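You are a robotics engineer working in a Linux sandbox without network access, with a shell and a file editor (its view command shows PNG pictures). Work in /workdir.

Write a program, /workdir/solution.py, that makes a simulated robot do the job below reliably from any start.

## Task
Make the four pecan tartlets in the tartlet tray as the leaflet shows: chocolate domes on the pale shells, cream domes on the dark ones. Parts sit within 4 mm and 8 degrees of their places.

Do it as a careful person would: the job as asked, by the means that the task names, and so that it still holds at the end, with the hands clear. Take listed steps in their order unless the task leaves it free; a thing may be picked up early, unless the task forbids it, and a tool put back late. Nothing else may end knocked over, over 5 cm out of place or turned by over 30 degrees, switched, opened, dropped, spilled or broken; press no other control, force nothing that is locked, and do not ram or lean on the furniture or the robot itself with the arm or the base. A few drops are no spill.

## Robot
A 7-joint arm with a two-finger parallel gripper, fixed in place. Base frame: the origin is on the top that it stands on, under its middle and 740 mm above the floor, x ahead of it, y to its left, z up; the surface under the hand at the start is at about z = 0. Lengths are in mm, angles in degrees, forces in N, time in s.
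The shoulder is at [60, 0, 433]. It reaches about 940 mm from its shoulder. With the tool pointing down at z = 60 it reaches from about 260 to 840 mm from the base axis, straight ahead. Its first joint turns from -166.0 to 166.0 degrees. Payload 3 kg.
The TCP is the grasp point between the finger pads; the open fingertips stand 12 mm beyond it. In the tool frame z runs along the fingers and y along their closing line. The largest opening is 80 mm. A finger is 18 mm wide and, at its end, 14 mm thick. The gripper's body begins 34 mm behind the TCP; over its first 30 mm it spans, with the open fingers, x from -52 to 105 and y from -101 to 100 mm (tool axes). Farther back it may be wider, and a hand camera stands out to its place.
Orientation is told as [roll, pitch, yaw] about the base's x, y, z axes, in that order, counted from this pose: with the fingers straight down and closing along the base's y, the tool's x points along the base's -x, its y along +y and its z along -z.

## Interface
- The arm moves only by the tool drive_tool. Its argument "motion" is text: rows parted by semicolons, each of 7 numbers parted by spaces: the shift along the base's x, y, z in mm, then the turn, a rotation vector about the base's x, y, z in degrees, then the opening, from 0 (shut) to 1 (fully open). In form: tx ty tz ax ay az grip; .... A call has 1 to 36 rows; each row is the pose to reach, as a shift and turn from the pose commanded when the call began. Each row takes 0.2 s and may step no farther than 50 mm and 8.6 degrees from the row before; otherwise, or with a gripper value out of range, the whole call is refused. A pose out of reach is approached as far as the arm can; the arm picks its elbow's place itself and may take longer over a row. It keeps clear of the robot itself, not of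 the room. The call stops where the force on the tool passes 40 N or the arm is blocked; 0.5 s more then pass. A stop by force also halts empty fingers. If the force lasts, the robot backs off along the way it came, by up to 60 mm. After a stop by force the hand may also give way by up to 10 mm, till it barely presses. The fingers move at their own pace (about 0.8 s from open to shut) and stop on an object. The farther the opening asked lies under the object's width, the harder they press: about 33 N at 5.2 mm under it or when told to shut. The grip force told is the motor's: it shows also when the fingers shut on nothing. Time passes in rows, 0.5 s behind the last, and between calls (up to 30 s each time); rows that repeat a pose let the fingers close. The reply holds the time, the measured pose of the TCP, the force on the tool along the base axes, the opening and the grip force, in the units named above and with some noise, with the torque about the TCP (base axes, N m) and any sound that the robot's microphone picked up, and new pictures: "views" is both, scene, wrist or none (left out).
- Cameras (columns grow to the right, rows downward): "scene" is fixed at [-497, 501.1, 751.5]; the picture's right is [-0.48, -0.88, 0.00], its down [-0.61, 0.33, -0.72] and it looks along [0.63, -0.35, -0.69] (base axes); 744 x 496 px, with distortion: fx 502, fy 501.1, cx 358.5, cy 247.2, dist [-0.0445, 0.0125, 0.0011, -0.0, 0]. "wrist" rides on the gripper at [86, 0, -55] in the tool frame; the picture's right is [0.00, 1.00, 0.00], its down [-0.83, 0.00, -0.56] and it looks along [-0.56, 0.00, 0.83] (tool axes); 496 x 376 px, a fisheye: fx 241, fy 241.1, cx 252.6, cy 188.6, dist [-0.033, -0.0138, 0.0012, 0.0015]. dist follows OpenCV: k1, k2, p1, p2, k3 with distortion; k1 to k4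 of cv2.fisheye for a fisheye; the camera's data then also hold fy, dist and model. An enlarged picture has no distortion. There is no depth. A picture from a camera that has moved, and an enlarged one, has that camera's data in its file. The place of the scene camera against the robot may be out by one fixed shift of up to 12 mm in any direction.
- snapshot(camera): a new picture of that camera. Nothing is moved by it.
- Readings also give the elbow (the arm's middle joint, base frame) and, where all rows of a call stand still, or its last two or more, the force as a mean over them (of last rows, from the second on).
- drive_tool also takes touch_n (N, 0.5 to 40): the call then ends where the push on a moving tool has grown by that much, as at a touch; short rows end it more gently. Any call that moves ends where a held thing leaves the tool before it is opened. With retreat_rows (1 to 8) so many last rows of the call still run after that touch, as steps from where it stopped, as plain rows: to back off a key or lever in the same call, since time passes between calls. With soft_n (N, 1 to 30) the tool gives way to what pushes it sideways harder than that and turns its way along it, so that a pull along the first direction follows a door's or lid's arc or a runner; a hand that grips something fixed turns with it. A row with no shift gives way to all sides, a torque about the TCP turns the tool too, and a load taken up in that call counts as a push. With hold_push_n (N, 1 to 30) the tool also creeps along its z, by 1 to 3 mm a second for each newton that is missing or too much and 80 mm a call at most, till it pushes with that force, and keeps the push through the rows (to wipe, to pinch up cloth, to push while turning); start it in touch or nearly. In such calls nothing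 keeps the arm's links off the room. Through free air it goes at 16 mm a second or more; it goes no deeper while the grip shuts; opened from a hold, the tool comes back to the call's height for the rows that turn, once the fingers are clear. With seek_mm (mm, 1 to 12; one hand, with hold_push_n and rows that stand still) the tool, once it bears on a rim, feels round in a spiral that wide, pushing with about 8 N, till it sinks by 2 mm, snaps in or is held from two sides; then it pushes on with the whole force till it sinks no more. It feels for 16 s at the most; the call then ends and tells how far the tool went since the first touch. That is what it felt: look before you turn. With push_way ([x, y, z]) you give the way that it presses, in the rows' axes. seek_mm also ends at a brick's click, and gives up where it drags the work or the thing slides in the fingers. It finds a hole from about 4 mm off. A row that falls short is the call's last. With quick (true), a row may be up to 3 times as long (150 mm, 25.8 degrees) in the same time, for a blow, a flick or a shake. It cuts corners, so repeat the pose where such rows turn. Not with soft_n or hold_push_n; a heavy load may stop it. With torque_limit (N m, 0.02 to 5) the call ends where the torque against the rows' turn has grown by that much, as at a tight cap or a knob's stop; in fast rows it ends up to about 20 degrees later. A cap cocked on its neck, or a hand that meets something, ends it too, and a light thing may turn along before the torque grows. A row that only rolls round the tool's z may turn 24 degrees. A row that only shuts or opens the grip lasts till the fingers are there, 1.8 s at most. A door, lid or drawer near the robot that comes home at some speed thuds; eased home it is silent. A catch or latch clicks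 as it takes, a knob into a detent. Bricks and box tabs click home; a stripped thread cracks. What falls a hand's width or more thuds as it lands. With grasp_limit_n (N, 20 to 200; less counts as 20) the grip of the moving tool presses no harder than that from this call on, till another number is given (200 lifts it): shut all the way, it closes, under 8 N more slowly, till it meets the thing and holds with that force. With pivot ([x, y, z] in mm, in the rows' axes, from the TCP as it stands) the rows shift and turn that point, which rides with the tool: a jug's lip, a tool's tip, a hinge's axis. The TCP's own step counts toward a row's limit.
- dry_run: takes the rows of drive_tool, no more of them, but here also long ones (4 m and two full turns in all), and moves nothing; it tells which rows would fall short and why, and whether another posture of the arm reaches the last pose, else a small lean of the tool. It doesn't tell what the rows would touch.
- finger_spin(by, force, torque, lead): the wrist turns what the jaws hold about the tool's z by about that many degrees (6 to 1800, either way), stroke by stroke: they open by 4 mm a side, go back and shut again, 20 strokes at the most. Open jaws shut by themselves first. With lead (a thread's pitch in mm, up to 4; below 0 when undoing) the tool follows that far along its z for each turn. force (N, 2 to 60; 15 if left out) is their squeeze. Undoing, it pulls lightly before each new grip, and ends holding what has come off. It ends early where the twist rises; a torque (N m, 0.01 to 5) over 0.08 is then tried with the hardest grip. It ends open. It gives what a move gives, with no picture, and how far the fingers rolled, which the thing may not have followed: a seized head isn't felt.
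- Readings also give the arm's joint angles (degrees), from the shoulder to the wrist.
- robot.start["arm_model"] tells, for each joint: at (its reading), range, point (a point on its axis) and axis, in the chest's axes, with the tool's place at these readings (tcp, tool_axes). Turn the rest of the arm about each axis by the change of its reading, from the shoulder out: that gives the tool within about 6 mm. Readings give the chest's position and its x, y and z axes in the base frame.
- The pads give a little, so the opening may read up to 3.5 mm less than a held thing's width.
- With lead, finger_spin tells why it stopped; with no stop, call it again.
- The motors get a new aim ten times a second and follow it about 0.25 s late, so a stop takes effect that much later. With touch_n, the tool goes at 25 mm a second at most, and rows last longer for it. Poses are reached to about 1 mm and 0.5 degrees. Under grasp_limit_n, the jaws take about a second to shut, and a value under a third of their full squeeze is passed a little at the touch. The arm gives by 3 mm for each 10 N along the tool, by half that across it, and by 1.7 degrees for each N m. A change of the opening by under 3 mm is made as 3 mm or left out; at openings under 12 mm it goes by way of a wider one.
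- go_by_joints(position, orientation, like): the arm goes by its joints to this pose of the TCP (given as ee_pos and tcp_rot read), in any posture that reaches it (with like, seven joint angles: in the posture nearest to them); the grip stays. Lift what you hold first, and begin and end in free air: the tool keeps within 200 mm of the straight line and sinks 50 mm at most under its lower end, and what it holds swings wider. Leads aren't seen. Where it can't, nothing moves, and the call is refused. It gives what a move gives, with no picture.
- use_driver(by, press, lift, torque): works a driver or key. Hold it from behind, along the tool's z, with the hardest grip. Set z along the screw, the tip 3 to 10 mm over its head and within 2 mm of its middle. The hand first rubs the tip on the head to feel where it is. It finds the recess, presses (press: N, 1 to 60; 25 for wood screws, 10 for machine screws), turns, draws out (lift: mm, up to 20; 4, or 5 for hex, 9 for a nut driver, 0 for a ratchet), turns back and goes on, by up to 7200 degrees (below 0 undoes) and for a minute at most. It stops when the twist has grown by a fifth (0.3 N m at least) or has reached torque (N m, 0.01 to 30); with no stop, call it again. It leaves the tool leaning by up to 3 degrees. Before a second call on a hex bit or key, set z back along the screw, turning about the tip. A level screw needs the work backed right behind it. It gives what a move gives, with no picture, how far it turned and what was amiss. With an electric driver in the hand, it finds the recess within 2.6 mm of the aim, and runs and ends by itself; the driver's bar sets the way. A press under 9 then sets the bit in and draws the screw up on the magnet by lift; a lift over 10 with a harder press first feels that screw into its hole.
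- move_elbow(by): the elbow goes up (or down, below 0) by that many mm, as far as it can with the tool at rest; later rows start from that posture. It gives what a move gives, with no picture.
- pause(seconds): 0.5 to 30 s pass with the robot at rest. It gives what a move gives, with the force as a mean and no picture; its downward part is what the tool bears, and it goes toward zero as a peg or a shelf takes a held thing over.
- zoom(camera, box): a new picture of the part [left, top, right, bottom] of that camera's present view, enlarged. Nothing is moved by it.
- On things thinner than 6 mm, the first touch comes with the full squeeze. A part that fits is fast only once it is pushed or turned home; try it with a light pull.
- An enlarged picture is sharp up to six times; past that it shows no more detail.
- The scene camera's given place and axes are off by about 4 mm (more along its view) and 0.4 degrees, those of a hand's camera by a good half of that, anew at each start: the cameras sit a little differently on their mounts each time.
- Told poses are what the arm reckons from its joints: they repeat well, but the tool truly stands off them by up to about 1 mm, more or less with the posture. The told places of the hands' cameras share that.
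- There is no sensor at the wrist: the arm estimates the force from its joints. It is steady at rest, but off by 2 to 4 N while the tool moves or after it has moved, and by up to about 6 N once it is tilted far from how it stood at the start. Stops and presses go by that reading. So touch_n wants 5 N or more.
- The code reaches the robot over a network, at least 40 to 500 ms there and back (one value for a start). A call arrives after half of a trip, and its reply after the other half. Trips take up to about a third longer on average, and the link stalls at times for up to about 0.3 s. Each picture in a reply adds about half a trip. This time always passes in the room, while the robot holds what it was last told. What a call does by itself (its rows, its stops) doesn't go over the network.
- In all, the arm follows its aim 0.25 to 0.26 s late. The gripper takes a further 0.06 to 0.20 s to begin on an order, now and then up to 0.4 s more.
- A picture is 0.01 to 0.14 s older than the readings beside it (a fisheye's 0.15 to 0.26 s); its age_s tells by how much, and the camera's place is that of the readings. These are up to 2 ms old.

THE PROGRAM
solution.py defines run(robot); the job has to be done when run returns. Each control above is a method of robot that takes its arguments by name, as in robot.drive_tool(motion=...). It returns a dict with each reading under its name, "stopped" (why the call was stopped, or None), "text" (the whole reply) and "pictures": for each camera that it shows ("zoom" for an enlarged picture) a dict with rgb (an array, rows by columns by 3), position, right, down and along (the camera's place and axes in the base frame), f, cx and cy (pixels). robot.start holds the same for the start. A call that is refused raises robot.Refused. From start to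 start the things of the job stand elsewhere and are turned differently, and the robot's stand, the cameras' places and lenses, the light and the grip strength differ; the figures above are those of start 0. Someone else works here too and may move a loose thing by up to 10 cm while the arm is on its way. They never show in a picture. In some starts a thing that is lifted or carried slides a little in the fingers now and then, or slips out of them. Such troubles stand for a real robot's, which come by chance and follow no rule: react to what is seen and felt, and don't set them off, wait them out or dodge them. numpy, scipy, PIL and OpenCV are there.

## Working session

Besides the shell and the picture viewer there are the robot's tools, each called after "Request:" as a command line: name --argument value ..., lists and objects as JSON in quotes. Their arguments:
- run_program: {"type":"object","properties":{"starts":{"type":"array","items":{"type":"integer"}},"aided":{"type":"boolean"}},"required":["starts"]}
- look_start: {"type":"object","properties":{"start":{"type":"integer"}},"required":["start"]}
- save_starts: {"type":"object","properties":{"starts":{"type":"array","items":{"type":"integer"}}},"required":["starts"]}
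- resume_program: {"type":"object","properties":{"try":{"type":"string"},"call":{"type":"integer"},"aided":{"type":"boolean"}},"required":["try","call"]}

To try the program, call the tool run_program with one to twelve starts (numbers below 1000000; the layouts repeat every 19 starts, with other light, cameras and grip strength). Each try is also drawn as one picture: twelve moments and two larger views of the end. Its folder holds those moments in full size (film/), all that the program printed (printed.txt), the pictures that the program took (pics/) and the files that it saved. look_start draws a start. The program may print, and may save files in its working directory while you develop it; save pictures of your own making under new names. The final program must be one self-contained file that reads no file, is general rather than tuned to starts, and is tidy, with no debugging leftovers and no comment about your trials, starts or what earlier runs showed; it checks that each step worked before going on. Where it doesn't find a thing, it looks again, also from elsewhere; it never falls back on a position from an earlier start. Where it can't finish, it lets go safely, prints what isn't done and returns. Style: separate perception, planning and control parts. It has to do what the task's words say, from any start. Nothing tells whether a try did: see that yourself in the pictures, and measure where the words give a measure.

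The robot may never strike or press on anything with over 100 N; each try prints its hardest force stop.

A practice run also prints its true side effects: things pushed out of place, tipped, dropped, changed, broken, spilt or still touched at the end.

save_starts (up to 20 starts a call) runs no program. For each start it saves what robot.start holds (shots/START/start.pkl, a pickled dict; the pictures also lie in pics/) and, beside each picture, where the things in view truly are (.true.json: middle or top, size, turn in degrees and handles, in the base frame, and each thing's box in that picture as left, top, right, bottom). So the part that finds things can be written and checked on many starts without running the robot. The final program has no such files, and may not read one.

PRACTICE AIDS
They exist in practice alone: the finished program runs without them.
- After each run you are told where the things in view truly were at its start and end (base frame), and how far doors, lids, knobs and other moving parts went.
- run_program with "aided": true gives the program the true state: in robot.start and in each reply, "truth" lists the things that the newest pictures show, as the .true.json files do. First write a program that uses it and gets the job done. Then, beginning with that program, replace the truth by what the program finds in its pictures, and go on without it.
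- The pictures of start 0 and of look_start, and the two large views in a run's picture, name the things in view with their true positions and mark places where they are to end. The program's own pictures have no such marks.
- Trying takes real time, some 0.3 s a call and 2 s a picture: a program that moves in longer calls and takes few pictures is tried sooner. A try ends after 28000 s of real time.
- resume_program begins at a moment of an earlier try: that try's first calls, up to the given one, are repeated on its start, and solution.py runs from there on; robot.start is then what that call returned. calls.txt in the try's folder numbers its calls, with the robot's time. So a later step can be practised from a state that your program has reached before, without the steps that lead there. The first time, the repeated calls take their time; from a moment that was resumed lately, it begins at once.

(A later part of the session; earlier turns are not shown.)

```bash
cd /workdir; sed -n 1,260p dev/p2_plan.py
```

```text
# ----------------------------------------------------------------------------------------------
# Planning
# ----------------------------------------------------------------------------------------------

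FULLY_OPEN = 80.0
FINGER_PLAY = 14.0    # how much wider than a part the fingers stand while they go round it
CARRY_LEVEL = 36.0    # just over the loose parts
EMPTY_LEVEL = 42.0
SURVEY_HEIGHT = 400.0
SURVEY_ANGLES = (-100, -58, -16, 26, 68, 110)
SURVEY_TOURS = ((380, 0), (330, 21), (420, -21))  # radius, and shift of the angles
CAMERA = Pose((86, 0, -55), turn("xz", [-34, 90]))


def tool_axes(yaw, lean):
    """The tool pointing down, with its wrist leaning towards the camera's side."""
    return turn("yz", [-lean, yaw]) @ TOOL_DOWN


class Kinematics:
    """The arm's joints, for many postures at once."""

    def __init__(self, start):
        model = start["arm_model"]
        chest = Pose(start["chest position"], np.transpose(start["chest axes"]))
        self.rest = np.array(model["at"], float)
        self.low, self.high = np.transpose(model["range"])
        self.points = chest.apply(model["point"])
        self.axes = unit(np.array(model["axis"]) @ chest.R.T)
        self.tool = chest @ Pose(model["tcp"], np.transpose(model["tool_axes"]))
        self.crosses = [np.cross(np.eye(3), axis) for axis in self.axes]

    def forward(self, joints):
        """The tool's place and axes, and each joint's point and axis."""
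        angles = np.radians(joints - self.rest)[..., None, None]
        R, shift, points, axes = np.tile(np.eye(3), (len(joints), 1, 1)), 0, [], []
        for index, cross in enumerate(self.crosses):
            points.append(R @ self.points[index] + shift)
            axes.append(R @ self.axes[index])
            angle = angles[:, index]
            R = R @ (np.eye(3) + np.sin(angle) * cross + (1 - np.cos(angle)) * (cross @ cross))
            shift = points[-1] - R @ self.points[index]
        return R @ self.tool.p + shift, R @ self.tool.R, np.stack(points, axis=1), np.stack(axes, axis=1)

    def pose(self, joints):
        place, R, _, _ = self.forward(joints[None])
        return Pose(place[0], R[0])

    def room(self, joints):
        """How far each joint is from its ends."""
        return np.minimum(joints - self.low, self.high - joints)

    def solve(self, places, rotations, joints, free=np.ones(7), rounds=14):
        """The postures nearest to the given ones that reach these poses, and whether they do."""
        for _ in range(rounds):
            place, R, points, axes = self.forward(joints)
            error = np.hstack([(places - place) / 300, np.cross(R, rotations, axis=1).sum(axis=2) / 2])
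            slopes = np.concatenate([np.cross(axes, place[:, None] - points) / 300, axes], axis=2) * free[:, None]
            gram = slopes.transpose(0, 2, 1) @ slopes + 1e-3 * np.eye(6)
            step = np.degrees(slopes @ np.linalg.solve(gram, error[..., None]))[..., 0]
            joints = joints + step * 25 / np.maximum(np.abs(step).max(axis=1, keepdims=True), 25)
        middle = (self.low + self.high) / 2
        joints = middle + (joints - middle + 180) % 360 - 180
        return joints, (np.linalg.norm(error, axis=1) < 0.003) & (self.room(joints).min(axis=1) > 2.5)

    def postures(self, poses):
        """Postures for these tool poses, one for each roll of the forearm, and the index of each one's pose."""
        places, rotations = np.array([pose.p for pose in poses]), np.array([pose.R for pose in poses])
        rolls = [0, 20, 45] + ([75, 105, 130, 150] if reach(places).min() < 330 else [])
        rolls = np.unique(np.outer(rolls, [-1, 1]))
        index, roll = np.repeat(np.arange(len(poses)), len(rolls)), np.tile(rolls, len(poses))
        swing = azimuth(places - 200 * rotations[:, :, 2])[index]
        yaw = np.degrees(np.arctan2(-rotations[:, 1, 0], -rotations[:, 0, 0]))[index]
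        seeds = np.stack(np.broadcast_arrays(swing, 25, 0, 135, roll, 20, swing - yaw - roll), axis=1)
        joints, found = self.solve(places[index], rotations[index], seeds, free=np.arange(7) != 4, rounds=20)
        return joints[found], index[found]


def hand_spheres():
    """The hand and its camera as spheres (x, y, z, radius) in the tool's frame."""
    return np.array([(x, y, -46, 12) for x in (-8, 8) for y in np.linspace(-89, 89, 9)]
                    + [(0, y, -78, 30 - abs(y) / 13) for y in np.linspace(-78, 78, 5)]
                    + [(-41, y, z, 11) for y in (-10, 10) for z in (-61, -81)]
                    + [(x, y, z, 0) for x, z in ((96, -48), (110, -69)) for y in (-21, 0, 21)]
                    + [(93, -8, -66, 15), (93, 8, -66, 15), (55, 0, -88, 14)]
                    + [(0, 0, z, 47) for z in (-145, -190, -240)], float)


class Body:
    """The arm, the hand and what it holds, as spheres. The fingers open from a width by some play."""

    def __init__(self, kinematics, width, play=0.0, load=None, kind=None):
        self.kinematics, self.load = kinematics, load
        inner = (width + play) / 2
        tips = [(x, side * y, 12, 0) for side in (-1, 1) for x in (-9, 9) for y in (width / 2, inner + 14)]
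        tips += [(0, side * (inner + 10), -4, 11) for side in (-1, 1)]
        if load is not None:
            rings = kind.shape.points.reshape(-1, 60, 3)[[0, 1], ::5].reshape(-1, 3)
            tips += [(*point, 0) for point in load.apply(rings)]
        hand = np.vstack([hand_spheres(), [(0, side * (inner + 19), -24, 14) for side in (-1, 1)]])
        self.in_tool = np.vstack([tips, hand])[:, :3]
        self.radii = np.r_[np.array(tips)[:, 3], hand[:, 3] + 2, 80, 60, 50, 32, 32, 56, 50]
        self.floors = np.where(np.arange(len(self.radii)) < len(tips), 0.5, BOARD_TOP + 3)

    def centres(self, joints):
        place, R, points, axes = self.kinematics.forward(joints)
        wrist, along, aside = points[:, 4], axes[:, 4], axes[:, 5]
        arm = [points[:, 3]] + [wrist - back * along + out * aside
                                for back, out in ((220, 0), (180, 45), (120, 80), (70, 88), (0, 68), (0, 0))]
        return np.concatenate([place[:, None] + self.in_tool @ R.transpose(0, 2, 1), np.stack(arm, axis=1)], axis=1)


class Obstacles:
    """What the arm has to keep clear of: tall blocks, low things on the table, and the table."""

    def __init__(self, blocks, things, level=0.0):
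        self.blocks, self.things, self.level = blocks, things, level

    def intrusion(self, body, joints, extra=0.0):
        """How deep each posture reaches into the margins round the obstacles; extra widens them."""
        centres = body.centres(joints)
        bottoms = centres[..., 2] - body.radii
        depth = np.maximum(np.maximum(body.floors, self.level) + min(extra, 3) - bottoms, 0) ** 2
        for block in self.blocks:
            depth += np.maximum(9 + extra + body.radii - block.distance(centres), 0) ** 2
        low = bottoms < 65 + extra
        spots, radii = centres[low], np.broadcast_to(body.radii, low.shape)[low]
        depth[low] += sum(np.maximum(2 + extra + radii - thing.distance(spots), 0) ** 2 for thing in self.things)
        return np.sqrt(depth.sum(axis=1))


def hold_pose(kind, grip_turn, lean):
    """The tool's pose in a part's frame: tips as low as they may be, pads bearing well inside their edges."""
    sin, cos = np.sin(np.radians(abs(lean))), np.cos(np.radians(lean))
    inset = (kind.hold_height - kind.tip_height) / (sin + cos)
    x = min(abs(lean) / 20, 1) * (9 - inset)
    z = 12 - (kind.hold_height - kind.tip_height - (9 - x) * sin) / cos
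    R = tool_axes(grip_turn, lean)
    return Pose(kind.hold_height * UP - R @ [np.sign(lean) * x, 0, z], R)


def release_height(kind, hold):
    """How far over its seat a part in this hold is let go, so that the fingertips touch nothing."""
    corners = hold.apply([(x, y, 12) for x in (-9, 9) for y in (-kind.shape.radius, kind.shape.radius)])
    return max(0.5, kind.tip_limit - corners[:, 2].min())


@dataclass
class Stance:
    """A way to come at a part or a seat from above."""
    hold: Pose          # of the tool, in the frame of the part or the seat
    lift: float         # of the hover over that
    joints: np.ndarray  # at the hover
    cost: float
    width: float = 0.0


class World:
    """What is known to lie where, and what that leaves to do."""

    def __init__(self):
        self.leaflet, self.tray, self.loose = None, None, []
        self.layers = dict.fromkeys(WELLS, 0)
        self.sightings = []    # everywhere that a part has been seen
        self.vacated = []      # flat places from which one was taken
        self.duds = []         # what was taken for a part, but was not there on a closer look
        self.rail = []
        self.tray_home = None  # where the tray stood at first, till it has been drawn back that way

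    def move_tray(self, pose):
        """Take over a new place of the tray, with all that lies on it."""
        for part in self.loose:
            if self.on_tray(part.middle):
                part.pose = pose @ self.tray.inverse() @ part.pose
        self.tray = pose

    def note_rail(self):
        """The pecans lie in a row on a rail. Where some are missing, it may go on at either end."""
        places = np.array([part.pose.p for part in self.loose if part.kind is PECAN])
        lines = [upright((a + b) / 2, np.degrees(np.arctan2(*(b - a)[1::-1]))) for a, b in itertools.combinations(places, 2)]
        rows = [(line, line.local(places)[np.abs(line.local(places)[:, 1]) < 6, 0]) for line in lines]
        rows = [(line, along) for line, along in rows if np.ptp(along) < RAIL_LENGTH - 50]
        if rows:
            line, along = max(rows, key=lambda row: (len(row[1]), np.ptp(row[1])))
            end = RAIL_LENGTH * 7 / 8
            self.rail = [Box((along.max() - end, -7, -RAIL_TOP), (along.min() + end, 7, -2), line)]

    def seat(self, well, layer):
        return self.tray @ Pose((*well, RECIPE[well][layer].seat))

    def stack(self, well):
        return [Part(RECIPE[well][layer], self.seat(well, layer)) for layer in range(self.layers[well])]

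    def stacked(self):
        return [part for well in WELLS for part in self.stack(well)]

    def well_at(self, point):
        return next((well for well in WELLS if np.linalg.norm(self.tray.local(point)[:2] - well) < 34), None)

    def stack_at(self, point):
        well = self.well_at(point)
        return self.stack(well) if well else []

    def on_tray(self, point):
        return np.all(np.abs(self.tray.local(point)[:2]) < TRAY_HALF)

    def on_rail(self, point):
        return point[2] > RAIL_TOP + 3 and any(piece.distance(point * [1, 1, 0] + 5 * UP) < 0 for piece in self.rail)

    def fallen(self, pose):
        """Where a part would come to rest under a pose."""
        well, z = self.well_at(pose.p), TRAY_TOP if self.on_tray(pose.p) else BOARD_TOP / 2
        if well:
            z = RECIPE[well][min(self.layers[well], len(RECIPE[well]) - 1)].seat
        return upright([*pose.p[:2], z], pose.yaw)

    def next_kind(self, well):
        return RECIPE[well][self.layers[well]]

    def open_wells(self):
        """The unfinished wells in working order, layer by layer.

        First come those whose part has got into them or onto the tray, then those next to the robot's plate.
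        """
        def rank(well):
            places = [part.middle for part in self.loose if part.kind is self.next_kind(well)]
            return (self.layers[well], well not in map(self.well_at, places), not any(map(self.on_tray, places)),
                    STAND[0].distance(self.seat(well, 0).p))

        return sorted((well for well, count in self.layers.items() if count < len(RECIPE[well])), key=rank)

    def lacks(self, kind):
        """Whether fewer loose parts of a kind are known than the tartlets still need."""
        needed = sum(RECIPE[well][count:].count(kind) for well, count in self.layers.items())
        return sum(part.kind is kind and not part.doubtful for part in self.loose) < needed

    def fault(self, well, part):
        """In what a part differs from the next layer of a well; None if it sits there."""
        off = self.seat(well, self.layers[well]).inverse() @ part.pose
        shift = np.linalg.norm(off.apply(part.kind.shape.height / 2 * UP)[:2])
        askew = 0 if part.kind.shape.round else abs((off.yaw + 90) % 180 - 90)
        if part.face_down:
            return "lies face down"
        if shift > (3.8 if part.kind is FILLING else 2.8) or abs(off.p[2]) > 5 or off.tilt > 7 or askew > 5:
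            return f"sits {max(shift, abs(off.p[2])):.1f} mm and {max(off.tilt, askew):.0f} degrees off its place"
        return None

    def count_in(self, well, part):
        self.loose.remove(part)
        self.layers[well] += 1

    def choose(self, well):
        """The loose part to put in this well next, if one is known."""
        def rank(part):
            return (self.well_at(part.middle) != well, 2 * part.doubtful - 3 * self.on_tray(part.middle) + len(part.setbacks),
                    part.pose.distance(self.tray))

        return min((part for part in self.loose if part.kind is self.next_kind(well)), key=rank, default=None)
```

```bash
cd /workdir; sed -n 260,504p dev/p2_plan.py
```

```text
    def disbelieve(self, part):
        self.loose = [other for other in self.loose if other is not part]
        self.duds.append(copy.copy(part))

    def spare_places(self, kind):
        """Free, flat places where a part can be set down, those in easy reach first."""
        taken = np.array([part.middle for part in self.loose] + [self.tray.apply((*well, 0)) for well in WELLS])
        places = [place for place in self.vacated if np.linalg.norm(taken - place.p, axis=1).min() > 85]
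        return [upright(place.p, azimuth(place.p) + yaw) for place in sorted(places, key=lambda p: abs(reach(p.p) - 480))[:3]
                for yaw in ((0,) if kind.shape.round else (0, 90))]

    def revise(self, found, views, centre, half):
        """Take over what the views show of a square of the table; the stacks in the tray are watched apart."""
        def failures(part):
            return sum(dud.kind is part.kind and dud.pose.distance(part.pose) < 25 for dud in self.duds)

        found = [replace(part, doubtful=part.doubtful or failures(part) > 0) for part in found
                 if not self.stack_at(part.middle) and failures(part) + part.doubtful < 3]
        for known in list(self.loose):
            twin = next((p for p in found if p.kind is known.kind and p.pose.distance(known.pose) < 28), None)
            in_sight = (np.abs(known.middle - centre)[:2].max() < half - 65 and not self.on_tray(known.middle)
                        and any(view.sees(known.middle + 42 * circle(8)).all() for view in views))
            if twin:
                found.remove(twin)
                known.pose = known.pose.shifted((twin.middle - known.middle) * [1, 1, 0])
                known.doubtful = twin.doubtful
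            elif in_sight:
                self.loose.remove(known)
        for part in found:
            if self.on_tray(part.middle):
                part.pose = self.fallen(part.pose)
        self.loose += found
        self.sightings += [part.middle for part in found if not part.doubtful]

    def blocks(self):
        """The tall things. Behind the leaflet and the parts the room is not known, so that is barred as well."""
        if self.leaflet is None:
            return list(STAND)
        walls = []
        for skew in (-12, 12):
            frame = upright(self.leaflet.p, self.leaflet.yaw + skew)
            depth = max([225] + [frame.local(place)[1] + 150 for place in self.sightings])
            walls.append(Box((-2000, depth, -500), (2000, depth + 1000, 2000), frame))
        return [*STAND, *leaflet_blocks(self.leaflet), *walls]

    def columns(self, work_at=None, wider=0.0):
        """The parts as obstacles. Of those at the point of work only the stack counts, and a little lower."""
        def near(part):
            return work_at is not None and np.linalg.norm((part.middle - work_at)[:2]) < 25

        stacked = [part for part in self.stacked() if part.kind is not FILLING]
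        return ([part.column(wider) for part in self.loose + stacked if not near(part)]
                + [part.column(lower=2.5) for part in stacked if near(part)])

    def low_things(self, work_at=None, wider=0.0):
        corner = np.array([*TRAY_HALF, TRAY_TOP - 1.5])
        return self.columns(work_at, wider) + ([Box(-corner, corner, self.tray)] if self.tray else [])

    def obstacles(self, level=0.0, work_at=None):
        """The obstacles for a way at or over a level, or for work on what lies at a point."""
        rail = [] if work_at is not None and self.on_rail(work_at) else self.rail
        return Obstacles([*self.blocks(), SELF_GUARD], self.low_things(work_at) + rail, level)


class Planner:
    LEANS = (0, 8, 15, 22, 28, -12, -22, -32, -42)

    def __init__(self, kinematics):
        self.kinematics = kinematics
        self.refused = []  # poses to which the robot would not go

    def doubt(self, joints):
        """How near each posture comes to a refused pose."""
        place, R, _, _ = self.kinematics.forward(joints)
        unlike = [np.hypot(np.linalg.norm(place - pose.p, axis=1) / 60, np.linalg.norm(R - pose.R, axis=(1, 2)) / 0.5)
                  for pose in self.refused]
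        return 1 - np.min([np.ones(len(joints)), *unlike], axis=0)

    def strain(self, joints, body, obstacles):
        """How awkward each posture is; infinite where it comes too near to something."""
        cramped = np.sum(np.maximum(1 - self.kinematics.room(joints) / 22, 0) ** 2, axis=1)
        twisted = (joints[:, 2] / 70) ** 2 + np.abs(joints[:, 4]) / 200
        stretched = np.maximum(55 - joints[:, 3], 0) / 25
        tight = obstacles.intrusion(body, joints, extra=9) / 7
        strain = 3 * cramped + twisted + stretched + tight + 5 * self.doubt(joints)
        return np.where(obstacles.intrusion(body, joints) > 0, np.inf, strain)

    @staticmethod
    def travel(start, goals):
        return np.max(np.abs(goals - start) * [1, 1, 1.3, 1, 1.3, 1, 0.6], axis=-1) / 110

    @staticmethod
    def likeness(R, earlier):
        """How much a turn of the tool is like those of some earlier poses."""
        return sum(max(0, 6 - Pose(R=R).angle(other) / 14) for other in earlier)

    def holds(self, kind, best_lean=0):
        """The holds on a kind of part, each with its width and its handicap."""
        return [(hold_pose(kind, grip_turn, lean), width, abs(lean - best_lean) / 22 + (lean < 0) / 4 + grip_turn / 90)
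                for (grip_turn, width), lean in itertools.product(kind.grips, self.LEANS)]

    def stances(self, target, is_round, hold, body, obstacles, level):
        """Ways to bring the tool to a hold on the target, turned as its symmetry allows."""
        holds = [upright((0, 0, 0), yaw) @ hold for yaw in range(0, 360, 15 if is_round else 180)]
        poses = [target @ turned for turned in holds]
        joints, index = self.kinematics.postures(poses)
        costs = self.strain(joints, body, obstacles)
        joints, index, costs = (array[np.isfinite(costs)] for array in (joints, index, costs))
        if not len(joints):
            return []
        lifts = np.maximum(level - (body.centres(joints)[..., 2] - body.radii).min(axis=1), 18)
        places = np.array([poses[i].p for i in index]) + np.outer(lifts, UP)
        hovers, found = self.kinematics.solve(places, np.array([poses[i].R for i in index]), joints, rounds=7)
        costs = (costs + self.strain(hovers, body, obstacles)) / 2
        return [Stance(holds[index[k]], lifts[k], hovers[k], costs[k]) for k in np.flatnonzero(found & np.isfinite(costs))]

    def seatings(self, start, seat, kind, hold, width, obstacles):
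        """Ways to set a held part on its seat, best first."""
        body = Body(self.kinematics, width, FINGER_PLAY / 2)
        level = CARRY_LEVEL + 5 + kind.tip_height
        stances = self.stances(seat.shifted(release_height(kind, hold) * UP), kind.shape.round, hold, body,
                               obstacles, level)
        return sorted(stances, key=lambda stance: stance.cost + self.travel(start, stance.joints))

    def grasps(self, start, part, obstacles, seat, seat_obstacles):
        """Ways to take a part such that it can then be set on its seat, best first."""
        grasps, kind = [], part.kind
        for hold, width, handicap in self.holds(kind, max(self.LEANS) if part.face_down else 0):
            if len(grasps) > 8 and handicap > min(grasp.cost for grasp in grasps):
                continue
            ends = self.seatings(start, seat, kind, hold, width, seat_obstacles)
            if not ends:
                continue
            end_joints, end_costs = np.array([end.joints for end in ends]), np.array([end.cost for end in ends])
            body = Body(self.kinematics, width, FINGER_PLAY)
            level = CARRY_LEVEL + 7 + kind.tip_height
            for grasp in self.stances(part.pose, kind.shape.round, hold, body, obstacles, level):
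                R = part.pose.R @ grasp.hold.R
                slant = abs(np.degrees(np.arcsin(R[2, 1])))
                grasp.width = width
                grasp.cost += (handicap + slant / 4 + self.likeness(R, part.setbacks) / 2
                               + self.travel(start, grasp.joints) / 2
                               + np.min(end_costs + self.travel(grasp.joints, end_joints) / 2))
                grasps.append(grasp)
        return sorted(grasps, key=lambda grasp: grasp.cost)

    def can_seat(self, start, seat, kind, obstacles):
        return any(self.seatings(start, seat, kind, hold, width, obstacles) for hold, width, _ in self.holds(kind))

    def presses(self, start, point, obstacles):
        """Ways to set the shut fingers just over a point, best first."""
        body, stances = Body(self.kinematics, 0), []
        for lean in (0, 15, -15):
            hold = Pose(tool_axes(0, lean) @ [np.sign(lean) * -9, 0, -12] + 2 * UP, tool_axes(0, lean))
            stances += self.stances(Pose(point), True, hold, body, obstacles, 65)
        return sorted(stances, key=lambda stance: stance.cost + angle_between(stance.hold.R[:, 2], -UP) / 10
                      + self.travel(start, stance.joints))

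    def lookouts(self, start, target, distance, body, obstacles, apart_from=(), turned_from=()):
        """Postures that look down at the target from about that far, best first.

        They look from another side than the hand did at some earlier poses, or are turned against others.
        """
        poses, costs, eyes = [], [], [pose.apply(CAMERA.p) for pose in apart_from]
        for yaw, lean, aside, scale in itertools.product(range(0, 360, 30), (-25, -10, 5, 22), (0, 20), (1, 1.4)):
            R = tool_axes(yaw, lean)
            sight = R @ CAMERA.R @ turn("x", aside)[:, 2]
            eye = target - scale * distance * sight
            if not any(block.hides(eye, target + 35 * circle(6)).any() for block in obstacles.blocks):
                poses.append(Pose(eye - R @ CAMERA.p, R))
                costs.append(angle_between(sight, -UP) / 25 + 2 * (scale - 1) + abs(lean) / 60
                             + sum(max(0, 3 - angle_between(sight, target - other) / 10) for other in eyes)
                             + self.likeness(R, turned_from))
        if not poses:
            return []
        joints, index = self.kinematics.postures(poses)
        costs = np.array(costs)[index] + self.strain(joints, body, obstacles) + self.travel(start, joints)
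        return [joints[k] for k in np.argsort(costs) if np.isfinite(costs[k])]

    def faults(self, joints, body, obstacles):
        """What is wrong with postures on the way: too near to something, cramped, or carrying high or aslant."""
        faults = [obstacles.intrusion(body, joints, extra=8),
                  np.linalg.norm(np.maximum(8 - self.kinematics.room(joints), 0), axis=1)]
        if body.load is not None:
            place, R, _, _ = self.kinematics.forward(joints)
            faults += [np.maximum((place + R @ body.load.p)[:, 2] - obstacles.level - 8, 0) / 12,
                       np.maximum(angle_between(R @ body.load.R[:, 2], UP) - 8, 0) / 12]
        return np.stack(faults, axis=1)

    @staticmethod
    def between(stops, body, spacing):
        """Postures along straight joint moves through the stops, close enough to miss nothing."""
        path = [stops[0]]
        for a, b in zip(stops, stops[1:]):
            hops = np.linalg.norm(np.diff(body.centres(np.linspace(a, b, 5)), axis=0), axis=2).max(axis=1)
            path += list(np.linspace(a, b, int(hops.sum() / spacing) + 3)[1:])

    def relax(self, path, body, obstacles):
        """Pull a path tight, like a band that the faults push aside."""
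        path, count = path.copy(), len(path) - 2
        tension = 0.15 * np.kron(2 * np.eye(count) - np.eye(count, k=1) - np.eye(count, k=-1), np.eye(7))
        probes = np.vstack([np.zeros(7), 0.05 * np.eye(7)])
        for damping in np.geomspace(0.01, 1.0, 22):
            faults = self.faults((path[1:-1, None] + probes).reshape(-1, 7), body, obstacles).reshape(count, 8, -1)
            slopes = (faults[:, 1:] - faults[:, :1]) / 0.05
            pull = 0.15 * np.diff(path, 2, axis=0) - np.einsum("njf,nf->nj", slopes, faults[:, 0])
            stiffness = tension + block_diag(*(slopes @ slopes.transpose(0, 2, 1))) + damping * np.eye(7 * count)
            step = np.linalg.solve(stiffness, pull.ravel()).reshape(count, 7)
            path[1:-1] += step * 8 / max(np.abs(step).max(), 8)
        return path

    def thin_out(self, path, body, obstacles):
        """The fewest stops of a path between which straight joint moves do about as well; None if it is blocked."""
        allowed = obstacles.intrusion(body, path[[0, -1]], extra=2)
        carried = self.faults(path, body, obstacles)[:, 2:].sum(axis=1)
        stops, here = [], 0
        while here < len(path) - 1:
            for there in range(len(path) - 1, here, -1):
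                if np.abs(path[there] - path[here])[:6].max() > 65 and there > here + 1:
                    continue
                move = self.between(path[[here, there]], body, 10)
                near_end = np.abs(move[:, None] - path[[0, -1]]).max(axis=2) < 12
                if (np.all(obstacles.intrusion(body, move, extra=2) <= 0.5 + np.max(near_end * allowed, axis=1))
                        and self.kinematics.room(path[there]).min() > 2
                        and self.faults(move, body, obstacles)[:, 2:].sum(axis=1).max() < carried[here:there + 1].max() + 1):
                    break
            else:
                return None
            stops.append(path[there])
            here = there
        return stops

    def route(self, start, goal, body, obstacles):
        """Stops on a clear way from one posture to another; None if none is found."""
        drawn_in = [[np.r_[end[0], pitch, 0, 145, end[4], 35 - pitch, end[6]] for end in (start, goal)] for pitch in (10, -15)]
        for detour in [[]] + drawn_in:
            path = self.between([start, *detour, goal], body, 40)
            if body.load is not None or detour or obstacles.intrusion(body, path, extra=5).max() > 0:
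                path = self.relax(path, body, obstacles)
            stops = self.thin_out(path, body, obstacles)
            if stops:
                return stops
        return None
```

```bash
cd /workdir; sed -n 1,330p dev/p3_job.py
```

```text
# ----------------------------------------------------------------------------------------------
# Control
# ----------------------------------------------------------------------------------------------

class Trouble(Exception):
    """A step did not work out."""


class OutOfReach(Trouble):
    """The arm cannot get there."""


class Arm:
    """The robot's moves and its grip."""

    ROW_TIME = 0.2
    TOUCH = 8.0
    PRESS = 12.0
    LIGHT_HOLD = 1.1

    def __init__(self, robot):
        self.robot = robot
        self.opening = FULLY_OPEN
        self.last_felt = None
        self._read(robot.start)

    def _read(self, reply):
        self.pose = Pose(reply["ee_pos"], turn("xyz", reply["tcp_rot"]) @ TOOL_DOWN)
        self.joints = np.array(reply["joint angles"], float)
        self.width, self.squeeze = reply["gripper_width"], reply["grip_force"]
        self.lost_touch = "left the tool" in (reply["stopped"] or "")
        self.stopped = None if self.lost_touch else reply["stopped"]
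        if self.squeeze > 0.35 or self.lost_touch:
            self.last_felt = self.pose.p

    def _drive(self, steps, **options):
        rows = [" ".join(f"{value:.4f}" for value in (*step, self.opening / FULLY_OPEN)) for step in steps]
        self._read(self.robot.drive_tool(motion="; ".join(rows), **options))

    def slide(self, goal, speed=80.0, feeling=False):
        """Move the tool straight to a near pose, if feeling only up to a touch. Tells how far it stays from it."""
        for _ in range(3):
            step = self.pose.step_to(goal)
            count = int(min(35, max(np.linalg.norm(step[:3]) / speed / self.ROW_TIME, np.linalg.norm(step[3:]) / 5) + 2))
            shares = (1 - np.cos(np.linspace(0, np.pi, count + 1)[1:])) / 2
            self._drive(np.outer(np.r_[shares, 1], step), **({"touch_n": self.TOUCH} if feeling else {}))
            if not self.lost_touch:
                break
        return self.pose.distance(goal)

    def wipe(self, shift):
        """Press the tool down on what it touches and move it along."""
        self._drive(np.outer(np.r_[np.zeros(6), np.linspace(0, 1, 18), 1], np.r_[shift, 0, 0, 0]),
                    hold_push_n=self.PRESS, push_way=[0, 0, -1])

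    def swing(self, pose, joints):
        """Go to a pose by the joints. Tells whether the robot took the order."""
        orientation = Rotation.from_matrix(pose.R @ TOOL_DOWN).as_euler("xyz", degrees=True)
        for _ in range(3):
            try:
                self._read(self.robot.go_by_joints(position=pose.p.tolist(), orientation=orientation.tolist(),
                                                   like=joints.tolist()))
            except self.robot.Refused:
                return False
            if not self.lost_touch:
                break
        return True

    def settle(self):
        self._read(self.robot.pause(seconds=0.5))

    def set_fingers(self, opening):
        self.opening = min(opening, FULLY_OPEN)
        self._drive(np.zeros((2, 6)))

    def resting_place(self, opening):
        """The jaws rest only at whole millimetres from some origin. Find such a place near a free opening."""
        self.set_fingers(opening)
        place = self.width
        for hop, step in ((4, 0.16), (0, 0.08), (4, 0.04)):
            self.set_fingers(place + hop + 0.5)
            place += step if self.width < self.opening else -step
        return place

    def grip(self, width):
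        """Close by millimetres till the part is felt, for all the parts break or dent in a firm grip.

        Jaws that stall short of their order may squeeze with all their force, so each order lies as far
        over a resting place as it can.
        """
        for limit in width - 0.6 - np.arange(5):
            place = self.resting_place(width + 5)
            self.set_fingers(place - np.ceil(place - limit) + 0.39)
            if self.squeeze > self.LIGHT_HOLD:
                return True
        return False

    def let_go(self):
        self.set_fingers(self.width + 9)


class Eyes:
    """The hand camera."""

    def __init__(self, robot, arm, world):
        self.robot, self.arm, self.world = robot, arm, world
        self.lens = View(robot.start["pictures"]["wrist"], Pose(), [])
        self.on_tool = arm.pose.inverse() @ self.lens.told
        self.mount = Pose()

    def _view(self, picture, things):
        view = View(picture, self.mount, self.world.blocks() + things)
        view.blocks += hand_blocks(self.tool(view), self.arm.width)
        return view

    def tool(self, view):
        """Where the tool stood when the view was taken."""
        return view.told @ self.on_tool.inverse()

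    def wide(self, things=()):
        """The whole view, with some low things counted as being in the way."""
        return self._view(self.robot.snapshot(camera="wrist")["pictures"]["wrist"], list(things))

    def of_tray(self):
        return self.wide(self.world.columns(wider=2))

    def of_part(self, part):
        """An enlarged view of a part and what is round it."""
        camera = self.arm.pose @ self.on_tool
        pixels = self.lens.project(part.middle + (part.kind.shape.radius + 17) * circle(12) @ camera.R.T, camera)
        half = min(max(np.ptp(pixels, axis=0).max() / 2, 30), self.lens.size.min() / 2)
        middle = np.clip((pixels.min(axis=0) + pixels.max(axis=0)) / 2, half, self.lens.size - half)
        corner, side = np.int32(middle - half), int(2 * half)
        box = [int(value) for value in (*corner, *(corner + side))]
        picture = self.robot.zoom(camera="wrist", box=box)["pictures"]["zoom"]
        return self._view(picture, self.world.low_things(part.middle, wider=2))


@dataclass
class Load:
    """A part in the hand."""
    part: Part
    pose: Pose          # in the tool's frame
    width: float
    slack: float = 0.0  # how much of a tilt in the fingers is left for the part to settle by itself
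    markings: np.ndarray = None

    def __post_init__(self):
        self.up = self.pose.R[:, 2]

    @property
    def hold(self):
        """The tool's pose in the frame that is to stand upright on a seat, with the part just over it."""
        shape, up = self.part.kind.shape, self.pose.R[:, 2]
        back = unit(np.cross(up, self.up)) * min(angle_between(up, self.up), self.slack)
        frame = Pose(self.pose.apply(shape.height / 2 * UP), self.pose.R).nudged(np.r_[0, 0, 0, back])
        return (frame @ Pose(frame.local(self.pose.apply(shape.points))[:, 2].min() * UP)).inverse()


class Mover:
    """Takes the arm about on planned ways."""

    def __init__(self, arm, world, kinematics):
        self.arm, self.world, self.kinematics = arm, world, kinematics
        self.planner = Planner(kinematics)
        self.load = None

    def body(self):
        if self.load:
            return Body(self.kinematics, self.load.width, load=self.load.pose, kind=self.load.part.kind)
        return Body(self.kinematics, FULLY_OPEN)

    def way(self):
        return self.world.obstacles(CARRY_LEVEL if self.load else EMPTY_LEVEL)

    def travel(self, goal):
        """Go to a posture along a clear way. Tells whether there is one."""
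        stops = self.planner.route(self.arm.joints, goal, self.body(), self.way())
        for joints in stops or []:
            if not self.arm.swing(self.kinematics.pose(joints), joints):
                self.planner.refused.append(self.kinematics.pose(joints))
                return False
            if self.arm.stopped:
                raise Trouble(f"the arm was stopped on its way: {self.arm.stopped}")
        if stops:
            self.arm.settle()
        return stops is not None

    def travel_to_one(self, postures):
        """Go to the first of the postures that can be reached, and tell which."""
        waiting = list(range(min(len(postures), 80)))
        for _ in waiting[:12]:
            index = waiting[np.argmin(self.planner.doubt(np.array(postures)[waiting]).round(1))]
            if self.travel(postures[index]):
                return index
            waiting.remove(index)
        raise OutOfReach("found no way for the arm")

    def look_at(self, point, distance, apart_from=(), turned_from=()):
        self.travel_to_one(self.planner.lookouts(self.arm.joints, point, distance, self.body(), self.way(),
                                                 apart_from, turned_from))

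    def tour(self, radius, shift):
        """Stop at places round the robot from which the hand camera overlooks the table."""
        angles = np.clip(np.array(SURVEY_ANGLES) + shift, -110, 110)
        for angle in angles[::1 if abs(self.arm.joints[0] - angles[0]) < abs(self.arm.joints[0] - angles[-1]) else -1]:
            joints, _ = self.kinematics.postures([Pose(around_arm(radius, angle, SURVEY_HEIGHT), tool_axes(angle, -22))])
            if len(joints) and self.travel(joints[np.argmin(np.abs(joints[:, 4]))]):
                yield

    def rise(self):
        """Straight up, till the hand and its load are over the loose parts."""
        body = self.body()
        bottom = (body.centres(self.arm.joints[None])[0, :, 2] - body.radii).min()
        if bottom < 70:
            self.arm.slide(self.arm.pose.shifted(max(self.way().level + 5 - bottom, 18) * UP), speed=50)

    def withdraw(self):
        """Take the empty hand off what it was at."""
        if self.arm.opening < FULLY_OPEN:
            if self.arm.squeeze > 0.35:
                self.arm.let_go()
            self.rise()
            self.arm.set_fingers(FULLY_OPEN)


# ----------------------------------------------------------------------------------------------
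# The job
# ----------------------------------------------------------------------------------------------

class Scout:
    """Keeps what is known of the table up to date."""

    def __init__(self, mover, eyes, world):
        self.mover, self.eyes, self.world = mover, eyes, world
        self.table = None
        self.tours = itertools.cycle(SURVEY_TOURS)

    def first_survey(self):
        """Find the leaflet, the tray and the parts."""
        arm = self.mover.arm
        arm.slide(Pose([*arm.pose.p[:2], SURVEY_HEIGHT], arm.pose.R), speed=120)
        views = []
        for _ in SURVEY_TOURS:
            views += [self.eyes.wide() for _ in self.mover.tour(*next(self.tours))]
            self.table = table_colour(views)
            self.world.leaflet = find_leaflet(views, self.table)
            if self.world.leaflet is None:
                continue
            for view in views:
                view.blocks += leaflet_blocks(self.world.leaflet)
            self.world.tray = find_tray(views, self.table)
            if self.world.tray:
                self.world.tray_home = self.world.tray.p
                self.note_parts(views, ARM_AXIS, 960)
                self.world.note_rail()
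                return
        raise Trouble("could not find the tray and the leaflet")

    def calibrate(self):
        """Find the camera's place on the hand from views of the tray with the hand turned all round."""
        views = []
        for _ in range(4):
            self.mover.look_at(self.world.tray.p, 250, turned_from=[self.eyes.tool(view) for view in views])
            views.append(self.eyes.of_tray())
        mount = find_mount(views, self.world.tray)
        if mount is None:
            self.find_tray_again()
            raise Trouble("the views of the tray do not agree")
        self.eyes.mount = mount
        self.check_tray()

    def survey_again(self):
        self.note_parts([self.eyes.wide() for _ in self.mover.tour(*next(self.tours))], ARM_AXIS, 960)

    def note_parts(self, views, centre, half):
        stacks = [part.column(wider=1.5) for part in self.world.stacked()]
        self.world.revise(find_parts(views, self.table, centre, half, stacks), views, centre, half)

    def search_near(self, point):
        self.mover.look_at(point, 300)
        self.note_parts([self.eyes.wide()], point, 260)

    def search_stack(self, well, kind):
        """Look for a part that may have fallen on a tartlet."""
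        stack, part = self.world.stack(well), Part(kind, self.world.fallen(self.world.seat(well, 0)))
        self.mover.look_at(part.middle, 190)
        self.check_tray()
        fit = self.fit(part, [self.eyes.of_part(replace(part, kind=stack[0].kind))], shift=9, tilt=10)
        if fit.support > 0.75 and all(fit.pose.distance(layer.pose) > 7 for layer in stack
                                      if layer.kind.shape.height == kind.shape.height):
            part.pose = fit.pose
            self.world.loose.append(part)

    def search(self, kind, point):
        """Look near a point, then in the tray, then all over the table, till no part of a kind is missing."""
        self.search_near(point)
        if self.world.lacks(kind):
            self.search_near(self.world.tray.p)
        for well in sorted(WELLS, key=lambda well: np.linalg.norm(self.world.seat(well, 0).p - point)):
            if self.world.lacks(kind) and self.world.layers[well]:
                self.search_stack(well, kind)
        if self.world.lacks(kind):
            self.survey_again()

    def find_tray_again(self):
        self.mover.look_at(self.world.tray.p, 380)
        tray = find_tray([self.eyes.wide()], self.table)
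        tray = tray or find_tray([self.eyes.wide() for _ in self.mover.tour(*next(self.tours))], self.table)
        if tray is None:
            raise Trouble("lost sight of the tray")
        self.world.move_tray(tray)

    def check_tray(self):
        """The tray's place as the camera sees it from where it is now."""
        view, load = self.eyes.of_tray(), self.mover.load
        if load:
            side = load.part.kind.shape.radius + 3
            view.blocks.append(Box((-side, -side, 0), (side, side, 20), self.eyes.tool(view) @ load.pose))
        fit = fit_pose([view], TRAY, self.world.tray, np.array([4, 4, 3, 0.3, 0.3, 1]), spans=(8, 6, 4, 3, 2, 2))
        if fit.support < 0.55:
            self.find_tray_again()
            raise Trouble("the tray is not where it was")
        self.world.tray = upright([*fit.pose.p[:2], 0], fit.pose.yaw)

    def fit(self, part, views, shift, tilt):
        """Fit a part to close views, as it looks against what it lies on."""
        shape = part.kind.shape
        if self.world.on_tray(part.middle):
```

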